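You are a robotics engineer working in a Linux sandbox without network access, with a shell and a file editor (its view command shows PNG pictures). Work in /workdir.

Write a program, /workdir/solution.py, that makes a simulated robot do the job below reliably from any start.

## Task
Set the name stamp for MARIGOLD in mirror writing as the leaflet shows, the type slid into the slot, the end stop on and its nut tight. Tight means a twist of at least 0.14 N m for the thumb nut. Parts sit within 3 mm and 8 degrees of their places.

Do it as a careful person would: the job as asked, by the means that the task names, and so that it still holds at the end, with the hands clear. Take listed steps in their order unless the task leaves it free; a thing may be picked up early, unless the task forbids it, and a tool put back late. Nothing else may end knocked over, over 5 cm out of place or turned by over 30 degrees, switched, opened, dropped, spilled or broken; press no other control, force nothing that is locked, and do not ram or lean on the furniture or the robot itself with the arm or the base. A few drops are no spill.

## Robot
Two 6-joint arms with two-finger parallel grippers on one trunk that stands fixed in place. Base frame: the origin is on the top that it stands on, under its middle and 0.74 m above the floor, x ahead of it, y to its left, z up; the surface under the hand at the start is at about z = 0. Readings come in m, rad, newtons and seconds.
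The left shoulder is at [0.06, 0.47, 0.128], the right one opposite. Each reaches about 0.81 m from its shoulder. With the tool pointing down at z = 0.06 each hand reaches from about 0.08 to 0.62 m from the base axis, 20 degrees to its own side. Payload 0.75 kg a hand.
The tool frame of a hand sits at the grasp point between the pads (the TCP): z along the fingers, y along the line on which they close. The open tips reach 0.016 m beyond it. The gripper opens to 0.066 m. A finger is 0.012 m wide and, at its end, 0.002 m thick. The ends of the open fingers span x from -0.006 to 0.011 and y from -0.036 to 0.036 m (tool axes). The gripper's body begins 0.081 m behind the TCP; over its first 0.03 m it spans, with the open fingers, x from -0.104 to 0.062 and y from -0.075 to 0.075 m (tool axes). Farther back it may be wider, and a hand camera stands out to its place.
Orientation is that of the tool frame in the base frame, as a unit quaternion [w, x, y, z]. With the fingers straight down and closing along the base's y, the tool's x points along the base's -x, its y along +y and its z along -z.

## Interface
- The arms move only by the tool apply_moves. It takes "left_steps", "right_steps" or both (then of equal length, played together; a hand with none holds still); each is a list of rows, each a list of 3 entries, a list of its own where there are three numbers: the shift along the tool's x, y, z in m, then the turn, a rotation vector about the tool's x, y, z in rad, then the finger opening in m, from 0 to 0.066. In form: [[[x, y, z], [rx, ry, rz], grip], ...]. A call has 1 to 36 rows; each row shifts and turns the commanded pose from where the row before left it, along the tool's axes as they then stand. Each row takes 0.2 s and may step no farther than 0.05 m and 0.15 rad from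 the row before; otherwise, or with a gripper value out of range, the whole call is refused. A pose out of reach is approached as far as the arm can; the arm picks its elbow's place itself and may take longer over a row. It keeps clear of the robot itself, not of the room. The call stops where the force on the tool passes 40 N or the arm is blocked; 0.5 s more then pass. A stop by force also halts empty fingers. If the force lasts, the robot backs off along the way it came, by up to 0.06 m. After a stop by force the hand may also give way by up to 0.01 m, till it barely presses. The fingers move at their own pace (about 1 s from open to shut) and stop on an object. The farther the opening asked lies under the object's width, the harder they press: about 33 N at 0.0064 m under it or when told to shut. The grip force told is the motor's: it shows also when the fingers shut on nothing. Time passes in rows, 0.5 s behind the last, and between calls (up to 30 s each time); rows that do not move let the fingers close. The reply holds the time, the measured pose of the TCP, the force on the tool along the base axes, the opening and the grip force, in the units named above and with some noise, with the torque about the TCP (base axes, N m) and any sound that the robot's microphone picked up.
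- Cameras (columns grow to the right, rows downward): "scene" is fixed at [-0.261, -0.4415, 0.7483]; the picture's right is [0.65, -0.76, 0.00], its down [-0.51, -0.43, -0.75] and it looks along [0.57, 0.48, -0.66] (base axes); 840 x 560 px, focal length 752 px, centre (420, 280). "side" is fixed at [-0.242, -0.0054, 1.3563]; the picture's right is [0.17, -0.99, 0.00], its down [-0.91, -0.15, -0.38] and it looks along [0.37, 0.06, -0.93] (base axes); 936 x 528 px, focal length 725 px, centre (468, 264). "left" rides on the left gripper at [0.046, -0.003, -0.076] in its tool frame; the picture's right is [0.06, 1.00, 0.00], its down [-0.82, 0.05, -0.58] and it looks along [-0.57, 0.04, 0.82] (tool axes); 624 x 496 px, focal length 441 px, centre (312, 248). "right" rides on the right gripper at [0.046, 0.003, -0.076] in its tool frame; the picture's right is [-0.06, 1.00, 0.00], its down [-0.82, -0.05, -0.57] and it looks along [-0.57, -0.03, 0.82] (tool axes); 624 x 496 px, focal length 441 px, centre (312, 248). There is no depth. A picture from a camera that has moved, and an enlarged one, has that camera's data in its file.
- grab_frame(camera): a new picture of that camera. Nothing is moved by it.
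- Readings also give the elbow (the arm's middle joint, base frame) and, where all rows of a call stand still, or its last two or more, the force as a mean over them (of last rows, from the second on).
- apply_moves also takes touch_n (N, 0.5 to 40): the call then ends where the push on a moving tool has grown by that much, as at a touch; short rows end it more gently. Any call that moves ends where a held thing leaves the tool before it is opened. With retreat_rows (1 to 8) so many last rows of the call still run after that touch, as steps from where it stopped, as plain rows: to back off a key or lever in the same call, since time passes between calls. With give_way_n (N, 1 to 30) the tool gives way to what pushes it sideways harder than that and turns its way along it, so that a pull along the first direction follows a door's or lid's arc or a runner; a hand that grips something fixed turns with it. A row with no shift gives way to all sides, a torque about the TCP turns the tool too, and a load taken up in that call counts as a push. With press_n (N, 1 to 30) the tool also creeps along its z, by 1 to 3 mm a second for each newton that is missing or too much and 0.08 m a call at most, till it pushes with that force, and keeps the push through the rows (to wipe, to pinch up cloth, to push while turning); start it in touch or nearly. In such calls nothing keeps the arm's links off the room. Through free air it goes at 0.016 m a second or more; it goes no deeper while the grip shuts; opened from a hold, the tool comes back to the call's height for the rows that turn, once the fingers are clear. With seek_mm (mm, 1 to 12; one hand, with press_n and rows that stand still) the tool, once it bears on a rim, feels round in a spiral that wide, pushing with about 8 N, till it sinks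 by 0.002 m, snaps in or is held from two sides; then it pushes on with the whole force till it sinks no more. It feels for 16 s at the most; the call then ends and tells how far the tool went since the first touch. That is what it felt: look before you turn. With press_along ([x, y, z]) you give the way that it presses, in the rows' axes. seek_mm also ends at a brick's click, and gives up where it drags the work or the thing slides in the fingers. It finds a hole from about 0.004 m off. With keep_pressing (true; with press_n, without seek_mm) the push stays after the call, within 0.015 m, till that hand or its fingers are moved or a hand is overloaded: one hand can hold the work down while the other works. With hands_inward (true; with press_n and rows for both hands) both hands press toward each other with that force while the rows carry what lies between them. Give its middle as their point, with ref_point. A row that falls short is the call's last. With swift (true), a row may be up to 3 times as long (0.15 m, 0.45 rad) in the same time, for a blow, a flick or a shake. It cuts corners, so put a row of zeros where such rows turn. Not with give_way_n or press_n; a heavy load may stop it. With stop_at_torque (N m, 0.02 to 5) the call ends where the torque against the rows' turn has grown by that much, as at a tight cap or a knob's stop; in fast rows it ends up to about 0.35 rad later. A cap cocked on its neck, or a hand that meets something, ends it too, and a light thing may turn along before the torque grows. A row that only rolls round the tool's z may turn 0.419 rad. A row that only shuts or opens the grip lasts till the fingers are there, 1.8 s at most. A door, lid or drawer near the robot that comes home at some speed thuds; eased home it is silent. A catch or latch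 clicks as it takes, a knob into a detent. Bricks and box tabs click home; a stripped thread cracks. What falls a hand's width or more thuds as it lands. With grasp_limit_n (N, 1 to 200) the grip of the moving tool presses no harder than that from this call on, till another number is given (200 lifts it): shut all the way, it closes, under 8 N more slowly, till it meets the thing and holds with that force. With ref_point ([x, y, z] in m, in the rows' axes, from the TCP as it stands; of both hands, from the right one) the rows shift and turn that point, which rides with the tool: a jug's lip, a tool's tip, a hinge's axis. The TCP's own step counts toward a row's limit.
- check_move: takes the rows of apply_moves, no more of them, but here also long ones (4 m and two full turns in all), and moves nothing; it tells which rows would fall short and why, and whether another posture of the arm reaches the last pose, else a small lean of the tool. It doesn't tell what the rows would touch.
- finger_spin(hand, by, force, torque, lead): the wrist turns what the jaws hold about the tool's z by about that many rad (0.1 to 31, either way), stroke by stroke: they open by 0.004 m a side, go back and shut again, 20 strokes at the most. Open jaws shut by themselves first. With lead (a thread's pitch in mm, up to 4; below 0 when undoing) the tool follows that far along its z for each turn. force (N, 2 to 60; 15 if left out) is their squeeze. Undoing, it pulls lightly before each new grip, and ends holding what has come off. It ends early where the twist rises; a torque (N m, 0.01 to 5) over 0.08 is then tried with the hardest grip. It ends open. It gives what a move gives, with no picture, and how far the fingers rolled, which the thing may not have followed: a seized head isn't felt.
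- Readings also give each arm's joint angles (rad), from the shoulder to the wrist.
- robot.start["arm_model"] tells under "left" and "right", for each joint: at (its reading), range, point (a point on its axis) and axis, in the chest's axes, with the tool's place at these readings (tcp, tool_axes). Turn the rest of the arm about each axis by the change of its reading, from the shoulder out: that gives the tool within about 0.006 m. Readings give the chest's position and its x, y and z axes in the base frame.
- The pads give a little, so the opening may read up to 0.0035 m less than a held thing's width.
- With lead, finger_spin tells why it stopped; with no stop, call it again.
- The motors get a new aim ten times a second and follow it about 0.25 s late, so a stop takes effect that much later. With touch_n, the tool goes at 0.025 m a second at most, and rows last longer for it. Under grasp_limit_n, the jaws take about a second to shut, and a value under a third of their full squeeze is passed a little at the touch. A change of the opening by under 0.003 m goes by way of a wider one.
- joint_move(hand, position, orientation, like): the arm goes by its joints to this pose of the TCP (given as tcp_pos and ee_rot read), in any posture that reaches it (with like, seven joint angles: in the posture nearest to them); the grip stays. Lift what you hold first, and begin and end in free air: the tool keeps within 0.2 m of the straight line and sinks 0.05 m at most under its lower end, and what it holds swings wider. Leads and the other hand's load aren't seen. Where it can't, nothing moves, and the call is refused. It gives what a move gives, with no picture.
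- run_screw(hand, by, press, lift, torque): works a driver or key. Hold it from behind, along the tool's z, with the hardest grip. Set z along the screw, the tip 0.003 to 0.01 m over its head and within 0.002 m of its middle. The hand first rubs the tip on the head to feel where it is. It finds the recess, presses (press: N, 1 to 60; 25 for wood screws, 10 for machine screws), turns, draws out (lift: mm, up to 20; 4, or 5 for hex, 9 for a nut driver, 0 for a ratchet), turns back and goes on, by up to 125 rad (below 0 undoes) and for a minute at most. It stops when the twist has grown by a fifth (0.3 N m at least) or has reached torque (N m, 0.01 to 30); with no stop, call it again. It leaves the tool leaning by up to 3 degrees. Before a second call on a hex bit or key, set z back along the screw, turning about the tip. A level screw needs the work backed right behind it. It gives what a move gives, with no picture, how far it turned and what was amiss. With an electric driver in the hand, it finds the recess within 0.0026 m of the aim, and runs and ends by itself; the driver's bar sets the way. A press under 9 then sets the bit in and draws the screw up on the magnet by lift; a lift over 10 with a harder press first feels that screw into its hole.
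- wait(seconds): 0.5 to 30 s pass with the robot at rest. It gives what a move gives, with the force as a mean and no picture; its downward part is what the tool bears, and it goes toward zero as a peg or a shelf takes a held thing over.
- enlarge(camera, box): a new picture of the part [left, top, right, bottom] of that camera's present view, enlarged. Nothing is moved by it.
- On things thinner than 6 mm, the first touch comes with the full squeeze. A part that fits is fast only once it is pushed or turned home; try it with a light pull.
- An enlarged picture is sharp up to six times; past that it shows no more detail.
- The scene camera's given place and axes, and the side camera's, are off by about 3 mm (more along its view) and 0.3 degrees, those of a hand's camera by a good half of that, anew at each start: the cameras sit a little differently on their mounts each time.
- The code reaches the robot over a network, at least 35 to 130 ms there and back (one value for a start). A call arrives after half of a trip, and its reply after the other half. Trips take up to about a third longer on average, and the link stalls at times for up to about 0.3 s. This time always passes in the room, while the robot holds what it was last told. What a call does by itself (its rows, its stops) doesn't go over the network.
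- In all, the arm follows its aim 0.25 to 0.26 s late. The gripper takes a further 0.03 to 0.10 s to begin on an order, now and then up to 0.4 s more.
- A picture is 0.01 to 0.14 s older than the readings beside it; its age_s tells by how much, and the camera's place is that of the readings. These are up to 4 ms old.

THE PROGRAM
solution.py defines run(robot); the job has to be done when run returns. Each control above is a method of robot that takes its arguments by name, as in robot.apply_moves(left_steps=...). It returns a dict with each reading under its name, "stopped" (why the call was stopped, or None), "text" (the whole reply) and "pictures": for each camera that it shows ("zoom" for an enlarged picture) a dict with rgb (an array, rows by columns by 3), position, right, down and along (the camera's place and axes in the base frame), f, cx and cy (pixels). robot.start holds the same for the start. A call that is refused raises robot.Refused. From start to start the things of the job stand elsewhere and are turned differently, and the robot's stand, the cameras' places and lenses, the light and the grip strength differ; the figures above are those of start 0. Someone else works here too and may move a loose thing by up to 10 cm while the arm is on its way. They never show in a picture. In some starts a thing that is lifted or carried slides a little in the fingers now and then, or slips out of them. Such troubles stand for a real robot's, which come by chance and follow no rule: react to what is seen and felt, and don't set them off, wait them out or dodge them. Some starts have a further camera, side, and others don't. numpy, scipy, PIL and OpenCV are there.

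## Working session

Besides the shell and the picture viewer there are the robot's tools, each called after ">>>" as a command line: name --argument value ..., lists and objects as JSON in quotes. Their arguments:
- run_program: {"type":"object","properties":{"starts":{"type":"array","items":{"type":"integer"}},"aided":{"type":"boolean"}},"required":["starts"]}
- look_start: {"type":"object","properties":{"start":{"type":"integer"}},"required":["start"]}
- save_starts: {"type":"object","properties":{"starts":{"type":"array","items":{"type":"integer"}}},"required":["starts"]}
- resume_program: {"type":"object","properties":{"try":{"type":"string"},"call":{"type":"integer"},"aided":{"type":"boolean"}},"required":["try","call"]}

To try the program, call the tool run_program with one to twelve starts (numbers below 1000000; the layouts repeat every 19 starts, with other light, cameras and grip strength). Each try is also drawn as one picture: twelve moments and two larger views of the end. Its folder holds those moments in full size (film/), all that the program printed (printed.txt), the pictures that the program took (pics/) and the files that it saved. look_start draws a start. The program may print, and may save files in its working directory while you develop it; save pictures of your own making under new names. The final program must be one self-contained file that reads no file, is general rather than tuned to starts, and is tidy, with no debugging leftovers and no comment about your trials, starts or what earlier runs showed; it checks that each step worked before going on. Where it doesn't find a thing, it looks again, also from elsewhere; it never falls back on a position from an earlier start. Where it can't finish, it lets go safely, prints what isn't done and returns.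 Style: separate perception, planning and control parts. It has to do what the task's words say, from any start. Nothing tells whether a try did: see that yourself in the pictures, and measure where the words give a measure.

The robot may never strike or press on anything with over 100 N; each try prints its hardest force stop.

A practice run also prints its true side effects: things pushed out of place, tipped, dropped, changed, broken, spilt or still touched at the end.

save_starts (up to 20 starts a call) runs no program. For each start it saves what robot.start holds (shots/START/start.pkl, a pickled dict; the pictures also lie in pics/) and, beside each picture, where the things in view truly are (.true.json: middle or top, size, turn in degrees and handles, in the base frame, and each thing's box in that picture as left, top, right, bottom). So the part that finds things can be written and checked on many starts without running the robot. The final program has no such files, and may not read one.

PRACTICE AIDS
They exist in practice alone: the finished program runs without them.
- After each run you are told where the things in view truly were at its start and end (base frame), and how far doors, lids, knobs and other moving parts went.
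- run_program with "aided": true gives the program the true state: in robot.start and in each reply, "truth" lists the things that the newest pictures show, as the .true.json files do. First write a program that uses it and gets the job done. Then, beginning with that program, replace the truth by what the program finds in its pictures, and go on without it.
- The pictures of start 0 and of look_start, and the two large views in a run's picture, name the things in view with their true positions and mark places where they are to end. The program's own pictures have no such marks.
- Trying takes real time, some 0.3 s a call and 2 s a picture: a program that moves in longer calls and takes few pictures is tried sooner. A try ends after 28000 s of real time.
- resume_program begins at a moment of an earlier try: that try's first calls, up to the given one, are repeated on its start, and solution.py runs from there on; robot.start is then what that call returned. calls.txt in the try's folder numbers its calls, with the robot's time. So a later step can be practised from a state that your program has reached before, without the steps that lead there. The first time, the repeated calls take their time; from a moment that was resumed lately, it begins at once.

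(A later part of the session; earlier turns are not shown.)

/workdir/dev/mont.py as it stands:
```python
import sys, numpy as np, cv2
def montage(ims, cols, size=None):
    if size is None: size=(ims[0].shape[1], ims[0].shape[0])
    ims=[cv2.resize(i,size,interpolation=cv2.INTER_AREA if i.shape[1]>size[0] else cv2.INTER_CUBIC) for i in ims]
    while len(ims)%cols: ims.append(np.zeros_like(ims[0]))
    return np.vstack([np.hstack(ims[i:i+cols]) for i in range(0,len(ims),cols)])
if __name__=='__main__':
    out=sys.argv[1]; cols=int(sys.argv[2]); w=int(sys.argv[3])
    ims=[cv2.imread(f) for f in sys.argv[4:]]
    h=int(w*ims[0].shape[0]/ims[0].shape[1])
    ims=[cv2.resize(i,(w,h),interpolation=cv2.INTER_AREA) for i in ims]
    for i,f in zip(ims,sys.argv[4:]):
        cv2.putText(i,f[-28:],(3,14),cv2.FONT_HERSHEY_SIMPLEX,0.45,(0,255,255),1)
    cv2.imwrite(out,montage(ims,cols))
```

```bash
        """Measure where the newest thing in the holder stands; where it isn't there, it counts as lost."""
        thing = self.scene.set[-1]
        holder = self.holder_in(picture)
        expected = holder @ inverse(self.scene.holder.pose) @ thing.pose
        others = [Thing(HOLDER, holder)] + self.scene.set[:-1]
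        fit = locate(picture, thing.shape, [expected], 12, belief((8, 1, 1.5), (1, 2, 2), holder), others, 0.5)
        if fit.score < 0.68:
            self.last_seen = arm, self.scene.set.pop().pose
            raise Mishap(f"the {thing.shape.name} is not seen in the holder")
        thing.pose = self.scene.holder.pose @ inverse(holder) @ fit.pose

    def set_type(self, index):
        """Work toward having one piece of the row at home; true once it is."""
        shape = ROW[index]
        home = SLOT_END + sum(piece.width for piece in ROW[:index]) + shape.width / 2
        if len(self.scene.set) == index:
            goals = [(about_z(turn), 0) for turn in np.arange(0, 6, shape.symmetry)]
            arm, goal = self.fetch(shape, range(-35, 36, 5), goals, partial(self.planner.entering, shape=shape, home=home))
            self.slide(arm, self.lower_into(arm, in_slot(ENTRY) @ goal, 8), home)
        thing = self.scene.set[index]
        place = inverse(self.scene.holder.pose) @ thing.pose
        if place[0, 3] < home + 1.6:
            return True
        sliding = partial(self.planner.sliding, shape=shape, start=place[0, 3], home=home)
        pick = self.planner.best_pick([thing], range(-35, 36, 5), [(about_z(heading(place)), 0)], sliding, self.failed_picks)
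        if pick is None:
            raise Unfinished(f"the {shape.name} can't be reached in the slot")
        self.failed_picks.append(pick)
        arm = self.arms[pick.side]
        self.move(arm, thing.pose @ pick.grasp.hold @ pose((0, 0, -APPROACH)), pick.grasp.width + 16)
        self.note_last(arm, arm.look())
        if self.grip(arm, thing, pick.grasp, self.scene.fixed[:-1]):
            self.scene.set.pop()
            self.slide(arm, self.sight(arm, [self.scene.holder]), home)
        return False

    def put_stop(self):
        place = in_slot(STUD - STOP_HOLE)

        def setting(side, grasp, goal):
            hole_in_view = grasp.hold[0, 0] < 0
            cost = self.planner.lowering(side, grasp, self.scene.holder.pose @ goal, self.scene.fixed)
            return cost if hole_in_view and not grasp.crosswise else np.inf

        arm, _ = self.fetch(STOP, range(-20, 21, 5), [(place, 0)], setting)
        self.lower_into(arm, place, STUD_TOP - SLOT_FLOOR + 2.5, (STOP_HOLE, 0, 0), 0.4)
        arm.release()
        self.scene.set.append(Thing(STOP, self.scene.holder.pose @ place))
        self.note_last(arm, arm.look())
        return True
EOF
sed -i 's/^from functools import cached_property/from contextlib import suppress\nfrom functools import cached_property, partial/' src/a_parts.py
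cat >> src/z_debug.py <<'EOF'
def wrap(cls, name, before=None, after=None):
    f = getattr(cls, name)
    def g(self, *a, **k):
        if before: before(self, *a, **k)
        try: r = f(self, *a, **k)
        except Mishap as e:
            if not getattr(e, 'told', 0): e.told = 1; log('MISHAP in', name, e)
            raise
        if after: after(self, r, *a, **k)
        return r
    setattr(cls, name, g)
def d6(d): return f"{d[:3]} {d[3:] / DEG}"
_locate = locate
def locate(p, shape, guesses, *a, **k):
    f = _locate(p, shape, guesses, *a, **k)
    who = sys._getframe(1).f_code.co_name
    if who not in ('<listcomp>', 'find_things', 'note_holder', 'note_load'):
        mark(p, f, (255, 255, 0) if shape is HOLDER else (255, 0, 255))
        if who != 'holder_in' or f.score < .8 or DBG['verbose']: log(f"      {who} {getattr(p, 'tag', '')} {shape.name} {f.score:.2f} {f.seen:.2f}", d6(difference(f.pose, guesses[0])))
    return f
_nl = Workshop.note_load
def note_load(self, arm, p, others=()):
    old = arm.load.seat
    try: t = _nl(self, arm, p, others)
    except Mishap: log('      load not seen', p.tag); raise
    f = refine(p, t.shape, t.pose, t.pose, belief([.01] * 3, [.01] * 3), others, (1.2,)); mark(p, f, (0, 255, 255))
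    d = difference(arm.load.seat, old)
    if DBG['verbose'] or f.score < .78 or np.abs(d[:3]).max() > 1.5 or np.abs(d[3:]).max() > 2 * DEG: log(f"      load {p.tag} {f.score:.2f} {f.seen:.2f}", d6(d), 'op', round(arm.opening, 1))
    return t
Workshop.note_load = note_load
SAMPLES = []
wrap(Stiction, 'learn', lambda s, angles, way, aim: SAMPLES.append((s.linkage.shoulder[1] > 0, angles, way, aim, s.linkage.weight(angles), s.lag(angles, way))))
def tilt_of(g): return round(float(np.degrees(np.arcsin(np.clip(g.hold[:3, 0] @ (0, 0, 1), -1, 1)))))
wrap(Workshop, 'take', lambda s, p: log(f"  take {p.thing.shape.name} at", p.thing.pose[:3, 3], round(heading(p.thing.pose) / DEG), p.side, 'tilt', tilt_of(p.grasp), 'x', p.grasp.hold[:2, 0], 'cross' * p.grasp.crosswise, f"open {p.opening:.0f} cost {p.cost:.1f} goal", p.goal[:2, 3]), lambda s, r, p: r or log('  take FAILED'))
wrap(Workshop, 'put_down', lambda s, arm, p: log('  put down', p[:3, 3], round(heading(p) / DEG)))
wrap(Workshop, 'recover', lambda s: log('  RECOVER'))
wrap(Workshop, 'inspect', None, lambda s, r, arm, *a, **k: DBG.get('ready') and log('  inspect', arm.side, np.array(a[:2]), getattr(r, 'tag', None)))
wrap(Workshop, 'prepare', None, lambda s, r: (DBG.update(ready=1), dump(s), log('prepared', len(s.scene.loose), 'things', ' '.join(sorted(t.shape.name.replace('letter ', '') for t in s.scene.loose)), s.calibration.values[-3:] / [1, 1, DEG])))
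wrap(Arm, 'settle', lambda s, *a, **k: DBG.update(c0=DBG['calls'], e0=difference(a[0], s.tool @ a[1])), lambda s, r, *a, **k: (DBG['verbose'] or r > 1) and log(f"      settle from {d6(DBG['e0'])} n={DBG['calls'] - DBG['c0']} left {r:.1f}"))
wrap(Arm, 'glide', None, lambda s, r, tool, *a, **k: DBG['verbose'] and log(f"      glide by {sys._getframe(2).f_code.co_name} err {d6(difference(tool, s.tool))} F", np.array(s.link.readings[s.side + '_wrist_force'])))
wrap(Arm, 'play')
wrap(Stamp, 'lower_into', None, lambda s, h, arm, place, *a, **k: log('    lowered', d6(difference(inverse(h) @ arm.tool @ arm.load.seat, place))))
wrap(Stamp, 'slide', None, lambda s, r, arm, h, home: log(f"    slid {arm.side} home {home:.1f} off", d6(difference(inverse(s.scene.holder.pose) @ s.scene.set[-1].pose, in_slot(home)))))
def checkpoint(job, name):
    dump(job, name + '.pkl'); pickle.dump(SAMPLES, open('lags.pkl', 'wb'))
wrap(Stamp, 'persist', lambda s, step, *a: (log('STEP', step.__name__, *a), checkpoint(s, f"at_{step.__name__}{''.join(map(str, a))}")))
def restore(job, name):
    d = pickle.load(open(name, 'rb')); c, s = job.calibration, job.scene
    shapes = {x.name: x for x in list(TYPE.values()) + [BLANK, STOP, NUT]}
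    c.first, c.values, c.views = d['first'], d['values'], d['views']; c.mounts.update(d['mounts']); s.holder.pose = c.holder
    s.loose = [Thing(shapes[n], p) for n, p in d['loose']]; s.set = [Thing(shapes[n], p) for n, p in d['set']]
    s.strays, s.seen_free, s.seen_close, s.backdrop = d['strays'], d['free'], d['close'], d['backdrop']
    for k, a in job.arms.items(): a.aim, a.grip, a.stiction.values, a.stiction.covariance = d['arms'][k]
    job.working = job.arms.get(d['working']); DBG.update(calls=d['calls'], ready=1)
EOF
sed -i 's/arms={k: (a.aim, a.grip) for/arms={k: (a.aim, a.grip, a.stiction.values, a.stiction.covariance) for/' src/z_debug.py
cat > src/x2.py <<'EOF'
def run(robot):
    job = Stamp(robot); job.prepare(); DBG['verbose'] = True
    try:
        for i in range(10): job.persist(job.set_type, i)
        job.persist(job.put_stop)
    except Unfinished as e: log('UNFINISHED', e)
    checkpoint(job, 'end')
    for _ in range(60): print()
EOF
./build.sh src/z_debug.py src/x2.py && cat > tmp/p1.py <<'EOF'
import sys,pickle,time; sys.path.insert(0,'/workdir')
from solution import *
class R: pass
r=R(); r.start=pickle.load(open('shots/0/start.pkl','rb'))
job=Stamp(r)
d=pickle.load(open('runs/008_start0/state.pkl','rb'))
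for k in d['arms']: d['arms'][k]=d['arms'][k]+(job.arms[k].stiction.values,job.arms[k].stiction.covariance)
pickle.dump(d,open('tmp/s.pkl','wb')); restore(job,'tmp/s.pkl')
S=job.scene;P=job.planner
for i,shape in enumerate(ROW):
    t=time.time(); home=SLOT_END+sum(p.width for p in ROW[:i])+shape.width/2
    things_=[x for x in S.loose if x.shape is shape]
    p=P.best_pick(things_,range(-35,36,5),[(about_z(t),0) for t in np.arange(0,6,shape.symmetry)],partial(P.entering,shape=shape,home=home))
    t1=time.time()
    f=P.best_pick(things_,range(-45,46,5),job.ferry_goals(shape,things_),P.lowering)
    print(shape.name, p and (p.side,tilt_of(p.grasp),round(p.cost,2),round(overhang(shape,p.goal@p.grasp.hold),1)), f and (f.side,tilt_of(f.grasp),round(f.cost,2),f.goal[:2,3]), round(t1-t,1), round(time.time()-t1,1))
    S.loose.remove((p or f).thing); S.set.append(Thing(shape,S.holder.pose@in_slot(home)))
EOF
python3 tmp/p1.py
```

```text
blank ('left', 5, np.float64(0.04), np.float64(3.9)) ('right', 0, np.float64(0.26), array([150., -20.])) 2.3 3.5
letter D ('left', 5, np.float64(0.24), np.float64(-1.1)) ('right', 0, np.float64(0.0), array([150., -20.])) 1.6 2.1
letter L ('left', 5, np.float64(0.48), np.float64(0.3)) ('left', 0, np.float64(0.0), array([150., -20.])) 1.4 2.1
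letter O ('right', -10, np.float64(0.16), np.float64(-3.2)) ('right', 0, np.float64(0.0), array([150., -20.])) 1.6 1.7
letter G ('left', 5, np.float64(0.24), np.float64(-1.2)) ('left', 0, np.float64(0.0), array([150., -20.])) 1.0 1.2
letter I ('right', -5, np.float64(0.24), np.float64(-0.6)) ('right', 0, np.float64(0.0), array([150., -20.])) 1.3 1.6
letter R ('right', 25, np.float64(1.0), np.float64(-2.9)) ('right', 25, np.float64(1.0), array([150., -20.])) 1.3 1.7
letter A ('right', 0, np.float64(0.0), np.float64(-0.3)) ('left', 0, np.float64(0.0), array([190.,   0.])) 1.6 2.1
letter M ('left', -5, np.float64(0.04), np.float64(-0.5)) ('left', 0, np.float64(0.0), array([190.,   0.])) 1.5 2.0
blank ('right', 5, np.float64(0.24), np.float64(-0.9)) ('right', 0, np.float64(0.0), array([190.,   0.])) 1.7 1.7
```

>>> run_program --starts '[0,3,6]'

```text
start 0: the program ran to its end; ended at 546 s after 349 calls; force stops 0; side effects: none; picture: runs/009_start0/film.png
truly, at the start (base frame, m): blank spacer middle [0.176, -0.006, 0.011], turned -104.0 degrees; letter d type middle [0.152, -0.106, 0.013], turned -126.0 degrees; letter l type middle [0.251, 0.119, 0.013], turned -24.0 degrees; letter o type middle [0.259, -0.099, 0.013], turned 166.0 degrees; letter g type middle [0.136, 0.27, 0.013], turned -177.0 degrees; letter i type middle [0.231, -0.293, 0.013], turned 77.0 degrees; letter r type middle [0.49, 0.054, 0.013], turned -137.0 degrees; letter a type middle [0.225, 0.007, 0.013], turned -72.0 degrees; letter m type middle [0.262, 0.169, 0.013], turned 163.0 degrees; blank spacer middle [0.232, -0.196, 0.011], turned -49.0 degrees; end stop middle [0.106, 0.061, 0.01], turned 135.0 degrees; thumb nut middle [0.184, 0.145, 0.007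], turned 27.0 degrees; letter n type middle [0.39, -0.24, 0.013], turned -94.0 degrees; type holder middle [0.335, 0.02, 0.021], turned -90.0 degrees; letter e type middle [0.39, 0.28, 0.013], turned -87.0 degrees; knurled nut middle [0.43, -0.45, 0.005], turned -90.0 degrees
truly, at the end (base frame, m): blank spacer middle [0.334, 0.124, 0.031], turned -90.0 degrees; letter d type middle [0.334, 0.11, 0.033], turned -90.0 degrees; letter l type middle [0.334, 0.094, 0.033], turned -90.0 degrees; letter o type middle [0.334, 0.078, 0.033], turned 90.0 degrees; letter g type middle [0.334, 0.059, 0.033], turned -90.0 degrees; letter i type middle [0.238, -0.316, 0.006], turned -100.0 degrees; letter r type middle [0.49, 0.054, 0.013], turned -137.0 degrees; letter a type middle [0.225, 0.007, 0.013], turned -72.0 degrees; letter m type middle [0.262, 0.169, 0.013], turned 163.0 degrees; blank spacer middle [0.232, -0.196, 0.011], turned -49.0 degrees; end stop middle [0.106, 0.061, 0.01], turned 135.0 degrees; thumb nut middle [0.184, 0.145, 0.007], turned 27.0 degrees; type holder middle [0.335, 0.02, 0.021], turned -90.0 degrees; letter e type middle [0.39, 0.28, 0.013], turned -87.0 degrees; leaflet middle [0.526, 0.329, 0.133], turned -91.0 degrees; letter n type middle [0.39, -0.24, 0.013], turned -94.0 degrees
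8] [-0.8  0.4 -0.1]
[302] STEP set_type 5
[302]   take letter I at [ 228.6 -294.9    0. ] 77 right tilt -5 x [-1.  0.]  open 42 cost 0.2 goal [0. 0.]
[305]       take p082 letter I 0.93 1.00 [ 0.2 -0.   1.2] [0.2 0.1 0.2]
[306]       glide by grip err [ 0.3  1.5 -0.6] [ 0.3 -0.1 -0.3] F [-0.5  0.5  4.1]
[307]       grip p083 letter I 0.95 1.00 [-0.7 -0.5 -0.4] [0.2 0.  0.1]
[308]       glide by grip err [-0.5  0.8  0.6] [ 0.4 -0.1 -0.4] F [0.4 0.  3.3]
[309]       grip p084 letter I 0.94 1.00 [0.2 0.6 0.4] [ 0.3  0.  -0.1]
[310]       settle from [-0.3  1.7  1. ] [ 0.7 -0.  -0.4] n=1 left 1.0
[312]       load p085 0.96 0.50 [ 0.7 -0.6  0.4] [ 0.1  0.1 -0.4] op 16.9
[313] MISHAP in play the hand is empty
[313]   RECOVER
[314] STOPPED apply_moves stopped in row 1 (right hand): the held thing left the tool; the commanded pose is now the measured one
[314] TEXT apply_moves stopped in row 1 (right hand): the held thing left the tool; the commanded pose is now the measured one
[315] MISHAP in play stopped in row 1 (right hand): the held thing left the tool; the commanded pose is now the measured one
[315]   RECOVER
[316]       glide by rise err [-0.7 -0.2 -1.9] [-0.1  0.3  0.3] F [ 0.   0.1 -5.2]
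[318]   inspect right [ 229.  -297.2] p086
[320]   inspect right [ 229.  -297.2] p087
[323]   inspect right [ 229.  -297.2] p088
[326]   holder p089 left sc 0.87 seen 0.88 [0.2 0.3 1.6] [-0.  -0.2  0.1]
[326]   inspect left [430  90] p089
[328]   holder p090 left sc 0.96 seen 0.41 [0.9 0.4 1.2] [-0.7 -1.1  0.3]
[328]   inspect left [380 270] p090
[330]   holder p091 left sc 0.97 seen 0.38 [ 0.5 -1.7 -0.9] [-0.3 -0.8 -0.1]
[330]   inspect left [230 260] p091
[332]   inspect left [100 230] p092
[334]   holder p093 left sc 0.96 seen 0.33 [ 2.7  0.1 -2.3] [ 0.2 -0.8  0.2]
[334]   inspect left [110  70] p093
[336]   holder p094 left sc 0.93 seen 0.90 [ 0.2  0.1 -0.7] [-0.3 -0.8 -0. ]
[336]   inspect left [240  80] p094
[339]   holder p095 right sc 0.95 seen 0.38 [ 0.4 -0.5  0.3] [-0.2 -0.5  0.1]
[339]   inspect right [430 -90] p095
[341]   inspect right [ 380 -270] p096
[343]   inspect right [ 230 -260] p097
[345]   inspect right [ 100 -230] p098
[347]   holder p099 right sc 0.94 seen 0.41 [ 1.5  0.2 -0. ] [ 0.2 -0.3 -0.1]
[347]   inspect right [110 -70] p099
[349]   holder p100 right sc 0.96 seen 0.53 [ 0.5  0.3 -0.9] [ 0.  -1.  -0.1]
[349]   inspect right [240 -80] p100
[349] UNFINISHED the letter I was not found

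start 3: the program ran to its end; ended at 744 s after 538 calls; force stops 1, the hardest at 40 N; side effects: none; picture: runs/009_start3/film.png
truly, at the start (base frame, m): blank spacer middle [0.134, 0.039, 0.011], turned 20.0 degrees; letter d type middle [0.144, -0.228, 0.013], turned 176.0 degrees; letter l type middle [0.232, 0.146, 0.013], turned 150.0 degrees; letter o type middle [0.256, -0.166, 0.013], turned 14.0 degrees; letter g type middle [0.223, -0.048, 0.013], turned -173.0 degrees; letter i type middle [0.081, -0.101, 0.013], turned -11.0 degrees; letter r type middle [0.246, 0.03, 0.013], turned -26.0 degrees; letter a type middle [0.193, -0.114, 0.013], turned 117.0 degrees; letter m type middle [0.131, 0.124, 0.013], turned -131.0 degrees; blank spacer middle [0.393, 0.094, 0.011], turned 49.0 degrees; end stop middle [0.144, 0.306, 0.01], turned -155.0 degrees; thumb nut middle [0.292, 0.258, 0.007], turned -77.0 degrees; type holder middle [0.335, 0.02, 0.021], turned -90.0 degrees; pattern card middle [0.511, -0.137, 0.076], turned -99.0 degrees; letter n type middle [0.39, -0.24, 0.013], turned -94.0 degrees; letter e type middle [0.39, 0.28, 0.013], turned -87.0 degrees
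truly, at the end (base frame, m): blank spacer middle [0.334, 0.124, 0.031], turned 90.0 degrees; letter d type middle [0.335, 0.11, 0.033], turned -90.0 degrees; letter l type middle [0.334, 0.094, 0.033], turned -90.0 degrees; letter o type middle [0.335, 0.078, 0.033], turned -90.0 degrees; letter g type middle [0.334, 0.06, 0.033], turned -90.0 degrees; letter i type middle [0.335, 0.045, 0.033], turned 90.0 degrees; letter r type middle [0.335, 0.032, 0.033], turned -90.0 degrees; letter a type middle [0.335, 0.015, 0.033], turned -90.0 degrees; letter m type middle [0.334, -0.005, 0.033], turned -90.0 degrees; blank spacer middle [0.393, 0.094, 0.011], turned 49.0 degrees; end stop middle [0.144, 0.306, 0.01], turned -155.0 degrees; thumb nut middle [0.292, 0.258, 0.007], turned -77.0 degrees; type holder middle [0.335, 0.02, 0.021], turned -90.0 degrees; pattern card middle [0.511, -0.137, 0.076], turned -99.0 degrees; buckle middle [0.225, -0.448, 0.016], turned -90.0 degrees; letter n type middle [0.39, -0.24, 0.013], turned -94.0 degrees
0.4 -2.2 -0.8] [ 0.3 -0.6  0.1]
[516] TEXT apply_moves stops so far: 1, the hardest at 40 N
[517] TEXT apply_moves stops so far: 1, the hardest at 40 N
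[518] TEXT apply_moves stops so far: 1, the hardest at 40 N
[519] TEXT apply_moves stops so far: 1, the hardest at 40 N
[520] TEXT apply_moves stops so far: 1, the hardest at 40 N
[521] TEXT apply_moves stops so far: 1, the hardest at 40 N
[522] TEXT apply_moves stops so far: 1, the hardest at 40 N
[523] TEXT apply_moves stops so far: 1, the hardest at 40 N
[524] TEXT apply_moves stops so far: 1, the hardest at 40 N
[525] TEXT apply_moves stops so far: 1, the hardest at 40 N
[525]       settle from [-0.  -3.7  6.4] [-0.4  0.3  0. ] n=10 left 2.6
[526]       load p134 0.92 0.65 [-0.1  0.2  0.2] [-0.4  0.  -0.1] op 17.2
[526]       holder_in p134 holder 0.89 0.30 [-0.3 -0.1 -0.5] [ 0.3 -0.6 -0.1]
[527] TEXT apply_moves stops so far: 1, the hardest at 40 N
[528] TEXT apply_moves stops so far: 1, the hardest at 40 N
[529] TEXT apply_moves stops so far: 1, the hardest at 40 N
[529]       settle from [-1.6  1.7  1.1] [ 1.3  0.6 -0.2] n=3 left 0.8
[530] TEXT apply_moves stops so far: 1, the hardest at 40 N
[530]       glide by lower_into err [ 0.  -0.3 -3.9] [0.4 0.3 0.2] F [ 0.1 -0.3  6.3]
[531]       load p135 0.94 0.65 [-0.   0.   0.1] [-0.  -0.  -0.1] op 17.2
[531]       holder_in p135 holder 0.87 0.30 [-0.3  1.   0.3] [ 0.2 -0.7  0. ]
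[531]     lowered [1.1 0.1 1. ] [ 0.2 -0.3 -0.2]
[532] TEXT apply_moves stops so far: 1, the hardest at 40 N
[532]       glide by slide err [-0.1  2.3 -2. ] [0.8 0.4 0.2] F [  8.2 -12.9  -0.9]
[533] TEXT apply_moves stops so far: 1, the hardest at 40 N
[533]       glide by slide err [-0.2 -0.2 -2.1] [-0.   0.3 -0.1] F [-6.   9.8  2. ]
[534] TEXT apply_moves stops so far: 1, the hardest at 40 N
[534]       glide by slide err [ 0.3  8.1 -2. ] [1.6 1.  0.2] F [ 12.5 -24.2  -4.9]
[535] TEXT apply_moves stops so far: 1, the hardest at 40 N
[536] TEXT apply_moves stops so far: 1, the hardest at 40 N
[537] TEXT apply_moves stops so far: 1, the hardest at 40 N
[537]       glide by rise err [-0.2 -1.3  1.2] [ 0.  -0.1 -0.3] F [ 3.2 -6.1 -3.2]
[538]       holder_in p136 holder 0.92 0.42 [-0.2  0.9 -0.9] [ 0.1 -0.5  0.1]
[538]       note_last p136 letter M 0.91 1.00 [-0.4  0.2  2. ] [0.5 0.5 0.2]
[538]     slid left home 24.7 off [ 0.6 -0.4  2. ] [-0.5  0.5  0.2]
[538] STEP set_type 9
[538] UNFINISHED the blank could not be taken

start 6: the program ran to its end; ended at 690 s after 465 calls; force stops 0; side effects: none; picture: runs/009_start6/film.png
truly, at the start (base frame, m): blank spacer middle [0.405, 0.356, 0.011], turned 45.0 degrees; letter d type middle [0.431, -0.145, 0.013], turned -113.0 degrees; letter l type middle [0.232, 0.201, 0.013], turned 153.0 degrees; letter o type middle [0.251, -0.118, 0.013], turned 88.0 degrees; letter g type middle [0.168, -0.067, 0.013], turned -35.0 degrees; letter i type middle [0.171, 0.051, 0.013], turned 33.0 degrees; letter r type middle [0.263, 0.285, 0.013], turned -74.0 degrees; letter a type middle [0.287, -0.256, 0.013], turned -55.0 degrees; letter m type middle [0.228, 0.039, 0.013], turned 12.0 degrees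; blank spacer middle [0.432, -0.076, 0.011], turned 96.0 degrees; end stop middle [0.21, 0.118, 0.01], turned -108.0 degrees; thumb nut middle [0.274, 0.223, 0.007], turned -48.0 degrees; type holder middle [0.335, 0.02, 0.021], turned -90.0 degrees; letter n type middle [0.39, -0.24, 0.013], turned -94.0 degrees; pattern card middle [0.573, -0.151, 0.076], turned -96.0 degrees; letter e type middle [0.39, 0.28, 0.013], turned -87.0 degrees
truly, at the end (base frame, m): blank spacer middle [0.334, -0.022, 0.031], turned 90.0 degrees; letter l type middle [0.335, 0.094, 0.033], turned -90.0 degrees; letter o type middle [0.335, 0.078, 0.033], turned 90.0 degrees; letter g type middle [0.335, 0.06, 0.033], turned -90.0 degrees; letter i type middle [0.335, 0.045, 0.033], turned -90.0 degrees; letter r type middle [0.335, 0.032, 0.033], turned -90.0 degrees; letter a type middle [0.335, 0.015, 0.033], turned -90.0 degrees; letter m type middle [0.335, -0.005, 0.033], turned -90.0 degrees; blank spacer middle [0.335, 0.124, 0.031], turned 90.0 degrees; end stop middle [0.334, -0.062, 0.03], turned -90.0 degrees; thumb nut middle [0.274, 0.223, 0.007], turned -48.0 degrees; type holder middle [0.335, 0.02, 0.021], turned -90.0 degrees; letter n type middle [0.39, -0.24, 0.013], turned -94.0 degrees; buckle middle [0.225, -0.448, 0.016], turned -90.0 degrees; pattern card middle [0.573, -0.151, 0.076], turned -96.0 degrees; knurled nut middle [0.43, -0.45, 0.005], turned -90.0 degrees
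-1.3] [-0.1 -0.  -0.1] F [ 0.9 -1.5 -4.1]
[437]       holder_in p126 holder 0.91 0.55 [ 0.4  0.6 -0.2] [-0.1  0.1 -0.2]
[437]       note_last p126 blank 0.91 1.00 [-0.5 -1.8  1.3] [ 0.1  0.4 -0. ]
[437]     slid left home 41.2 off [ 1.4 -0.5  1.3] [  0.2   0.6 180. ]
[437] STEP put_stop
[437]   take end stop at [213.2 118.3  -0. ] -108 left tilt -5 x [-1.  0.]  open 50 cost 0.0 goal [83.7  0. ]
[439]       take p127 end stop 0.84 1.00 [ 0.5 -0.8  0.4] [-0.1  0.  -0.4]
[440]       glide by grip err [-0.4  0.5 -1.1] [-0.   0.3 -0.1] F [0.2 0.4 2.4]
[441]       grip p128 end stop 0.79 1.00 [-0.4  0.1  0.4] [0.2 0.2 0.1]
[442]       glide by grip err [-0.5  0.2 -0.2] [0.1 0.4 0.1] F [ 1.1 -0.6  3.4]
[443]       grip p129 end stop 0.79 1.00 [ 0.2  1.  -0.2] [ 0.3  0.1 -0.1]
[446]       settle from [-0.5  1.2 -0.4] [ 0.3  0.5 -0.1] n=3 left 0.6
[448]       load p130 0.78 0.81 [-0.4 -0.9 -0.3] [ 0.5  0.1 -0.2] op 25.3
[449]       glide by rise err [-0.6 -1.2  0.3] [-0.2  0.1  0. ] F [ 0.2 -1.  -7.1]
[451]       load p131 0.75 0.81 [-0.  -0.1 -0.1] [ 0.6  0.1 -0. ] op 25.3
[451]       holder_in p131 holder 0.87 0.24 [-0.1  0.5  0.2] [-0.1 -0.1  0. ]
[452]       glide by lower_into err [ 0.8 -0.2  1. ] [-0.4  0.1  0. ] F [ 10.  -17.7  -1. ]
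[453]       load p132 0.77 0.81 [ 0.2  0.1 -0.1] [-0.5  0.  -0.1] op 25.3
[453]       holder_in p132 holder 0.88 0.20 [-0.5  0.3 -0.1] [-0.2 -0.  -0.1]
[454]       settle from [ 0.1 -0.8 -2.1] [-0.4  0.7 -0.3] n=1 left 0.6
[455]       load p133 0.77 0.80 [ 1.6 -0.1 -1.9] [0.6 0.8 0.2] op 25.3
[455]       holder_in p133 holder 0.88 0.21 [0.2 0.1 0.4] [-0.2 -0.1 -0.1]
[456]       settle from [ 1.1 -1.8 -1. ] [-0.9 -0.1  0.2] n=1 left 0.9
[457]       load p134 0.76 0.81 [-1.9  0.1  2.2] [-0.6 -1.  -0. ] op 25.3
[457]       holder_in p134 holder 0.87 0.22 [-0.  -0.4  0.6] [ 0.  -0.2 -0.1]
[459]       settle from [-0.3  1.1  1.2] [0.6 0.6 0. ] n=2 left 1.0
[460]       glide by lower_into err [ 0.7  0.  -2.6] [0.2 0.  0.2] F [-6.3 11.4  3.3]
[461]       load p135 0.75 0.77 [ 0.7 -0.1 -0.9] [-0.5  0.1 -0.1] op 25.3
[461]       holder_in p135 holder 0.84 0.27 [-0.8 -0.3 -0.2] [-0.3 -0.3 -0.2]
[461]     lowered [-0.5  0.1  1.8] [0.5 0.3 0.1]
[464]       glide by rise err [-1.1 -1.1 -2. ] [ 0.   0.1 -0.2] F [ 2.2 -3.8 -4. ]
[465]       holder_in p136 holder 0.86 0.43 [-0.2  0.7 -0.7] [-0.3 -0.   0. ]
[465]       note_last p136 end stop 0.81 1.00 [-0.5  2.1  2.1] [ 1.4  0.1 -0. ]
```

```bash
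cd /workdir && grep -v "stops so far" runs/009_start3/printed.txt | grep -v "glide\|holder_in\| load \|settle\| grip " | cut -c1-170 | head -90; grep -n -B12 -A12 STOPPED runs/009_start3/printed.txt | grep -v "stops so far" | cut -c1-190
```

```text
[61] prepared 14 things A D E G I L M N O R blank blank end stop thumb nut [340.2  18.4 -90.2]
[61] STEP set_type 0
[61]   take blank at [139.3  38.2   0. ] 21 left tilt 5 x [-1.  0.]  open 42 cost 0.0 goal [0. 0.]
[64]       take p029 blank 0.91 1.00 [-0.1  0.8  0.4] [-0.1 -0.1 -0.8]
[109]     lowered [-0.1 -0.2  1.6] [-0.2  2.8  0.2]
[112] STOPPED apply_moves stopped in row 10 (left hand): the force on the tool passed its limit at 40 N (the readings are from after the stop); the commanded pose is now 
[113] MISHAP in play stopped in row 10 (left hand): the force on the tool passed its limit at 40 N (the readings are from after the stop); the commanded pose is now the m
[117]       note_last p038 blank 0.94 1.00 [-0.6 -0.2  1.2] [0.2 0.7 0.1]
[117]     slid left home -104.3 off [17.8 -0.6  1.2] [  -0.3   -1.1 -179.9]
[119]       note_last p039 blank 0.92 1.00 [ 0.4  1.5 -0.4] [ 4.1 -0.5 -0.6]
[134]       note_last p044 blank 0.86 1.00 [-0.3 -1.9  0.5] [ 1.6 -0.1  0.1]
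[134]     slid left home -104.3 off [ 1.5 -0.3  0.5] [  -2.6    0.2 -179.9]
[134] STEP set_type 1
[134]   take letter D at [ 148.3 -229.4   -0. ] 177 right tilt 20 x [-0.9  0. ]  open 42 cost 0.6 goal [0. 0.]
[137]       take p045 letter D 0.92 1.00 [-0.6  0.2  1.1] [-0.1  0.  -1.5]
[176]     lowered [0.3 0.2 1.3] [ 0.1  0.1 -0.3]
[183]       note_last p054 letter D 0.89 1.00 [0.6 1.2 1.6] [1.2 0.1 0.2]
[183]     slid right home -89.8 off [-0.3  0.6  1.6] [-0.1  1.2  0.2]
[183] STEP set_type 2
[183]   take letter L at [237.9 145.6   0. ] 150 left tilt 5 x [ 1. -0.]  open 42 cost 0.3 goal [0. 0.]
[186]       take p055 letter L 0.88 1.00 [-0.3  0.   0.5] [-0.2 -0.1 -0.5]
[205]     lowered [ 0.4 -0.2 -0.7] [ 0.2 -1.4 -0.3]
[212]       note_last p064 letter L 0.86 1.00 [-0.7 -2.4  1.9] [ 0.5  1.  -0.2]
[212]     slid left home -74.1 off [ 0.7 -0.7  1.9] [-1.   0.5 -0.2]
[212] STEP set_type 3
[212]   take letter O at [ 261.  -167.3   -0. ] 15 right tilt 10 x [-1.  0.]  open 42 cost 0.2 goal [0. 0.]
[215]       take p065 letter O 0.10 1.00 [ 4.8 -6.9 -0.1] [ 0. -0.  0.]
[215]   take FAILED
[217]   holder p066 right sc 0.94 seen 0.29 [ 0.9 -1.  -2.2] [-0.8 -0.7 -0.2]
[217]   inspect right [ 261.  -167.3] p066
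[217]   take letter O at [ 271.9 -223.3   -0. ] 19 right tilt 10 x [-1.  0.]  open 42 cost 0.2 goal [0. 0.]
[219]       take p067 letter O 0.92 1.00 [0.1 1.  0.7] [ 0.1  0.  -1.1]
[254]     lowered [-0.4  0.   0.4] [0.4 0.4 0. ]
[261]       note_last p076 letter O 0.91 1.00 [0.4 0.3 0.9] [ 0.8  0.3 -0.4]
[261]     slid right home -57.5 off [-0.4  0.4  0.9] [-0.3  0.8 -0.4]
[261] STEP set_type 4
[261]   take letter G at [228.4 -49.9   0. ] -173 right tilt 5 x [-1.  0.]  open 42 cost 0.0 goal [0. 0.]
[264]       take p077 letter G 0.87 1.00 [-0.6  0.7  1.1] [-0.   0.2 -1.1]
[305]     lowered [0.4 0.  1. ] [0.2 0.4 0.3]
[312]       note_last p086 letter G 0.87 1.00 [-0.   1.2  1.2] [ 0.   0.6 -0. ]
[312]     slid right home -39.2 off [ 8.9 -0.   1.2] [-0.6  0.  -0. ]
[315]       note_last p087 letter G 0.91 1.00 [ 0.5 -1.2  1.8] [ 0.6 -0.6  0.4]
[335]       note_last p092 letter G 0.91 1.00 [-0.5 -0.3  2.7] [ 0.5  0.6 -0.3]
[335]     slid left home -39.2 off [ 0.9 -0.5  2.7] [-0.6  0.5 -0.3]
[335] STEP set_type 5
[335]   take letter I at [  85.3 -102.8   -0. ] 168 right tilt 5 x [-1.  0.]  open 42 cost 0.2 goal [0. 0.]
[338]       take p093 letter I 0.91 1.00 [0.2 0.2 1.1] [-0.1 -0.1  0.2]
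[388]     lowered [-0.6  0.4  0.7] [ 0.4  0.1 -0.1]
[395]       note_last p102 letter I 0.93 1.00 [ 0.1 -0.7 -0. ] [ 0.5 -0.1  0.2]
[395]     slid right home -25.1 off [ 0.6  0.1 -0. ] [0.1 0.5 0.2]
[395] STEP set_type 6
[395]   take letter R at [251.2  28.2  -0. ] -26 right tilt 5 x [-1.  0.]  open 42 cost 0.0 goal [0. 0.]
[397]       take p103 letter R 0.91 1.00 [-0.1 -0.2  1.9] [-0.   0.1 -0.5]
[410] STOPPED apply_moves stopped in row 8 (right hand): the held thing left the tool; the commanded pose is now the measured one
[411] MISHAP in play stopped in row 8 (right hand): the held thing left the tool; the commanded pose is now the measured one
[411]   RECOVER
[414]   holder p107 right sc 0.91 seen 0.70 [-0.1  5.3 -1.5] [-0.1 -0.4 -0. ]
[414]   inspect right [251.8  29.1] p107
[414]   take letter R at [251.   26.9   0. ] -26 right tilt 5 x [-1.  0.]  open 42 cost 0.0 goal [0. 0.]
[416]       take p108 letter R 0.89 1.00 [0.7 0.5 1.7] [ 0.1  0.1 -0.6]
[434]     lowered [-0.7  0.3  1.1] [-0.1 -0.1  0.5]
[441]       note_last p116 letter R 0.90 1.00 [ 0.4 -1.2  0.1] [-0.9  0.5 -0.3]
[441]     slid right home -11.7 off [0.6 0.4 0.1] [-0.5 -0.9 -0.3]
[441] STEP set_type 7
[441]   take letter A at [ 197.1 -115.3    0. ] 117 right tilt 0 x [-1.  0.]  open 42 cost 0.0 goal [0. 0.]
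[443]       take p117 letter A 0.91 1.00 [ 0.4 -0.7  1.3] [-0.   0.2 -0.3]
[479]     lowered [-0.8  0.2  0.3] [-0.4  0.   0. ]
[486]       note_last p126 letter A 0.90 1.00 [ 0.5 -0.4 -0.9] [ 0.3  0.1 -0.2]
[486]     slid right home 5.2 off [ 0.6  0.5 -0.9] [-0.1  0.3 -0.2]
[486] STEP set_type 8
[486]   take letter M at [136.3 122.5  -0. ] -130 left tilt 5 x [ 1. -0.]  open 42 cost 0.0 goal [0. 0.]
[489]       take p127 letter M 0.87 1.00 [-0.   0.8  0.5] [ 0.1 -0.3 -0.9]
[531]     lowered [1.1 0.1 1. ] [ 0.2 -0.3 -0.2]
[538]       note_last p136 letter M 0.91 1.00 [-0.4  0.2  2. ] [0.5 0.5 0.2]
[538]     slid left home 24.7 off [ 0.6 -0.4  2. ] [-0.5  0.5  0.2]
[538] STEP set_type 9
[538] UNFINISHED the blank could not be taken













18-[86]       load p035 0.92 0.45 [ 1.3 -0.  -0.2] [-0.2  3.   0.3] op 16.7
19-[86]       holder_in p035 holder 0.91 0.32 [ 0.1  0.8 -0.3] [ 0.1 -0.   0.1]
20-[96]       settle from [0.2 1.8 0.3] [ 1.9 -0.7  0.4] n=10 left 3.2
21-[97]       load p036 0.91 0.49 [0.  0.1 0.1] [-0.8  0.2 -0.3] op 16.7
22-[97]       holder_in p036 holder 0.89 0.33 [-0.   0.6 -0.6] [ 0.1 -0.1  0.1]
23-[107]       settle from [-1.2  0.5 -0.8] [ 1.6 -0.2 -0.4] n=10 left 1.2
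24-[108]       glide by lower_into err [ 0.1  0.7 -3.7] [ 0.3  0.1 -0.1] F [ 2.6 -4.6  8.7]
25-[109]       load p037 0.81 0.45 [-1.2  0.1 -0. ] [-0.2 -3.1 -0.2] op 16.7
26-[109]       holder_in p037 holder 0.91 0.30 [ 0.1  0.9 -0.6] [ 0.1 -0.1  0.1]
27-[109]     lowered [-0.1 -0.2  1.6] [-0.2  2.8  0.2]
28-[110]       glide by slide err [ 1.   4.5 -3.1] [0.5 0.2 0.2] F [  8.3 -15.3   0.2]
29-[111]       glide by slide err [ 0.8  9.3 -3.2] [1.4 0.7 0.1] F [  9.2 -15.3  -3.7]
30:[112] STOPPED apply_moves stopped in row 10 (left hand): the force on the tool passed its limit at 40 N (the readings are from after the stop); the commanded pose is now the measured one
33-[113] MISHAP in play stopped in row 10 (left hand): the force on the tool passed its limit at 40 N (the readings are from after the stop); the commanded pose is now the measured one
37-[116]       glide by rise err [-0.9  0.1  1.5] [-0.1 -0.2 -0.2] F [ 0.6 -1.1 -5.1]
38-[117]       holder_in p038 holder 0.91 0.23 [ 0.3  1.5 -0.9] [ 0.  -0.4  0.1]
39-[117]       note_last p038 blank 0.94 1.00 [-0.6 -0.2  1.2] [0.2 0.7 0.1]
40-[117]     slid left home -104.3 off [17.8 -0.6  1.2] [  -0.3   -1.1 -179.9]
42-[119]       holder_in p039 holder 0.93 0.24 [0.4 0.6 0.3] [-0.1 -0.7  0. ]
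--
465-[400]       glide by grip err [-0.   1.1  0.6] [-0.2  0.1 -0.1] F [0.2 1.5 2.3]
466-[401]       grip p105 letter R 0.92 1.00 [0.  0.4 0.1] [ 0.2 -0.1  0.2]
473-[407]       settle from [-0.1  1.3  0.7] [-0.  -0.   0.1] n=6 left 0.8
475-[409]       load p106 0.94 0.56 [ 1.4  0.6 -0.6] [0.1 0.3 0.2] op 16.9
476:[410] STOPPED apply_moves stopped in row 8 (right hand): the held thing left the tool; the commanded pose is now the measured one
479-[411] MISHAP in play stopped in row 8 (right hand): the held thing left the tool; the commanded pose is now the measured one
480-[411]   RECOVER
482-[412]       glide by rise err [-0.1 -0.6 -1.9] [-0.3  0.1 -0.1] F [ 0.4  1.8 -4.4]
484-[414]   holder p107 right sc 0.91 seen 0.70 [-0.1  5.3 -1.5] [-0.1 -0.4 -0. ]
485-[414]   inspect right [251.8  29.1] p107
486-[414]   take letter R at [251.   26.9   0. ] -26 right tilt 5 x [-1.  0.]  open 42 cost 0.0 goal [0. 0.]
488-[416]       take p108 letter R 0.89 1.00 [0.7 0.5 1.7] [ 0.1  0.1 -0.6]
```

```bash
cd /workdir && python3 dev/mont.py tmp/a.png 3 620 runs/009_start0/p085.jpg runs/009_start0/p086.jpg runs/009_start0/p087.jpg runs/009_start6/p129.jpg runs/009_start6/p134.jpg runs/009_start6/p136.jpg
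```

```text
(no output)
```

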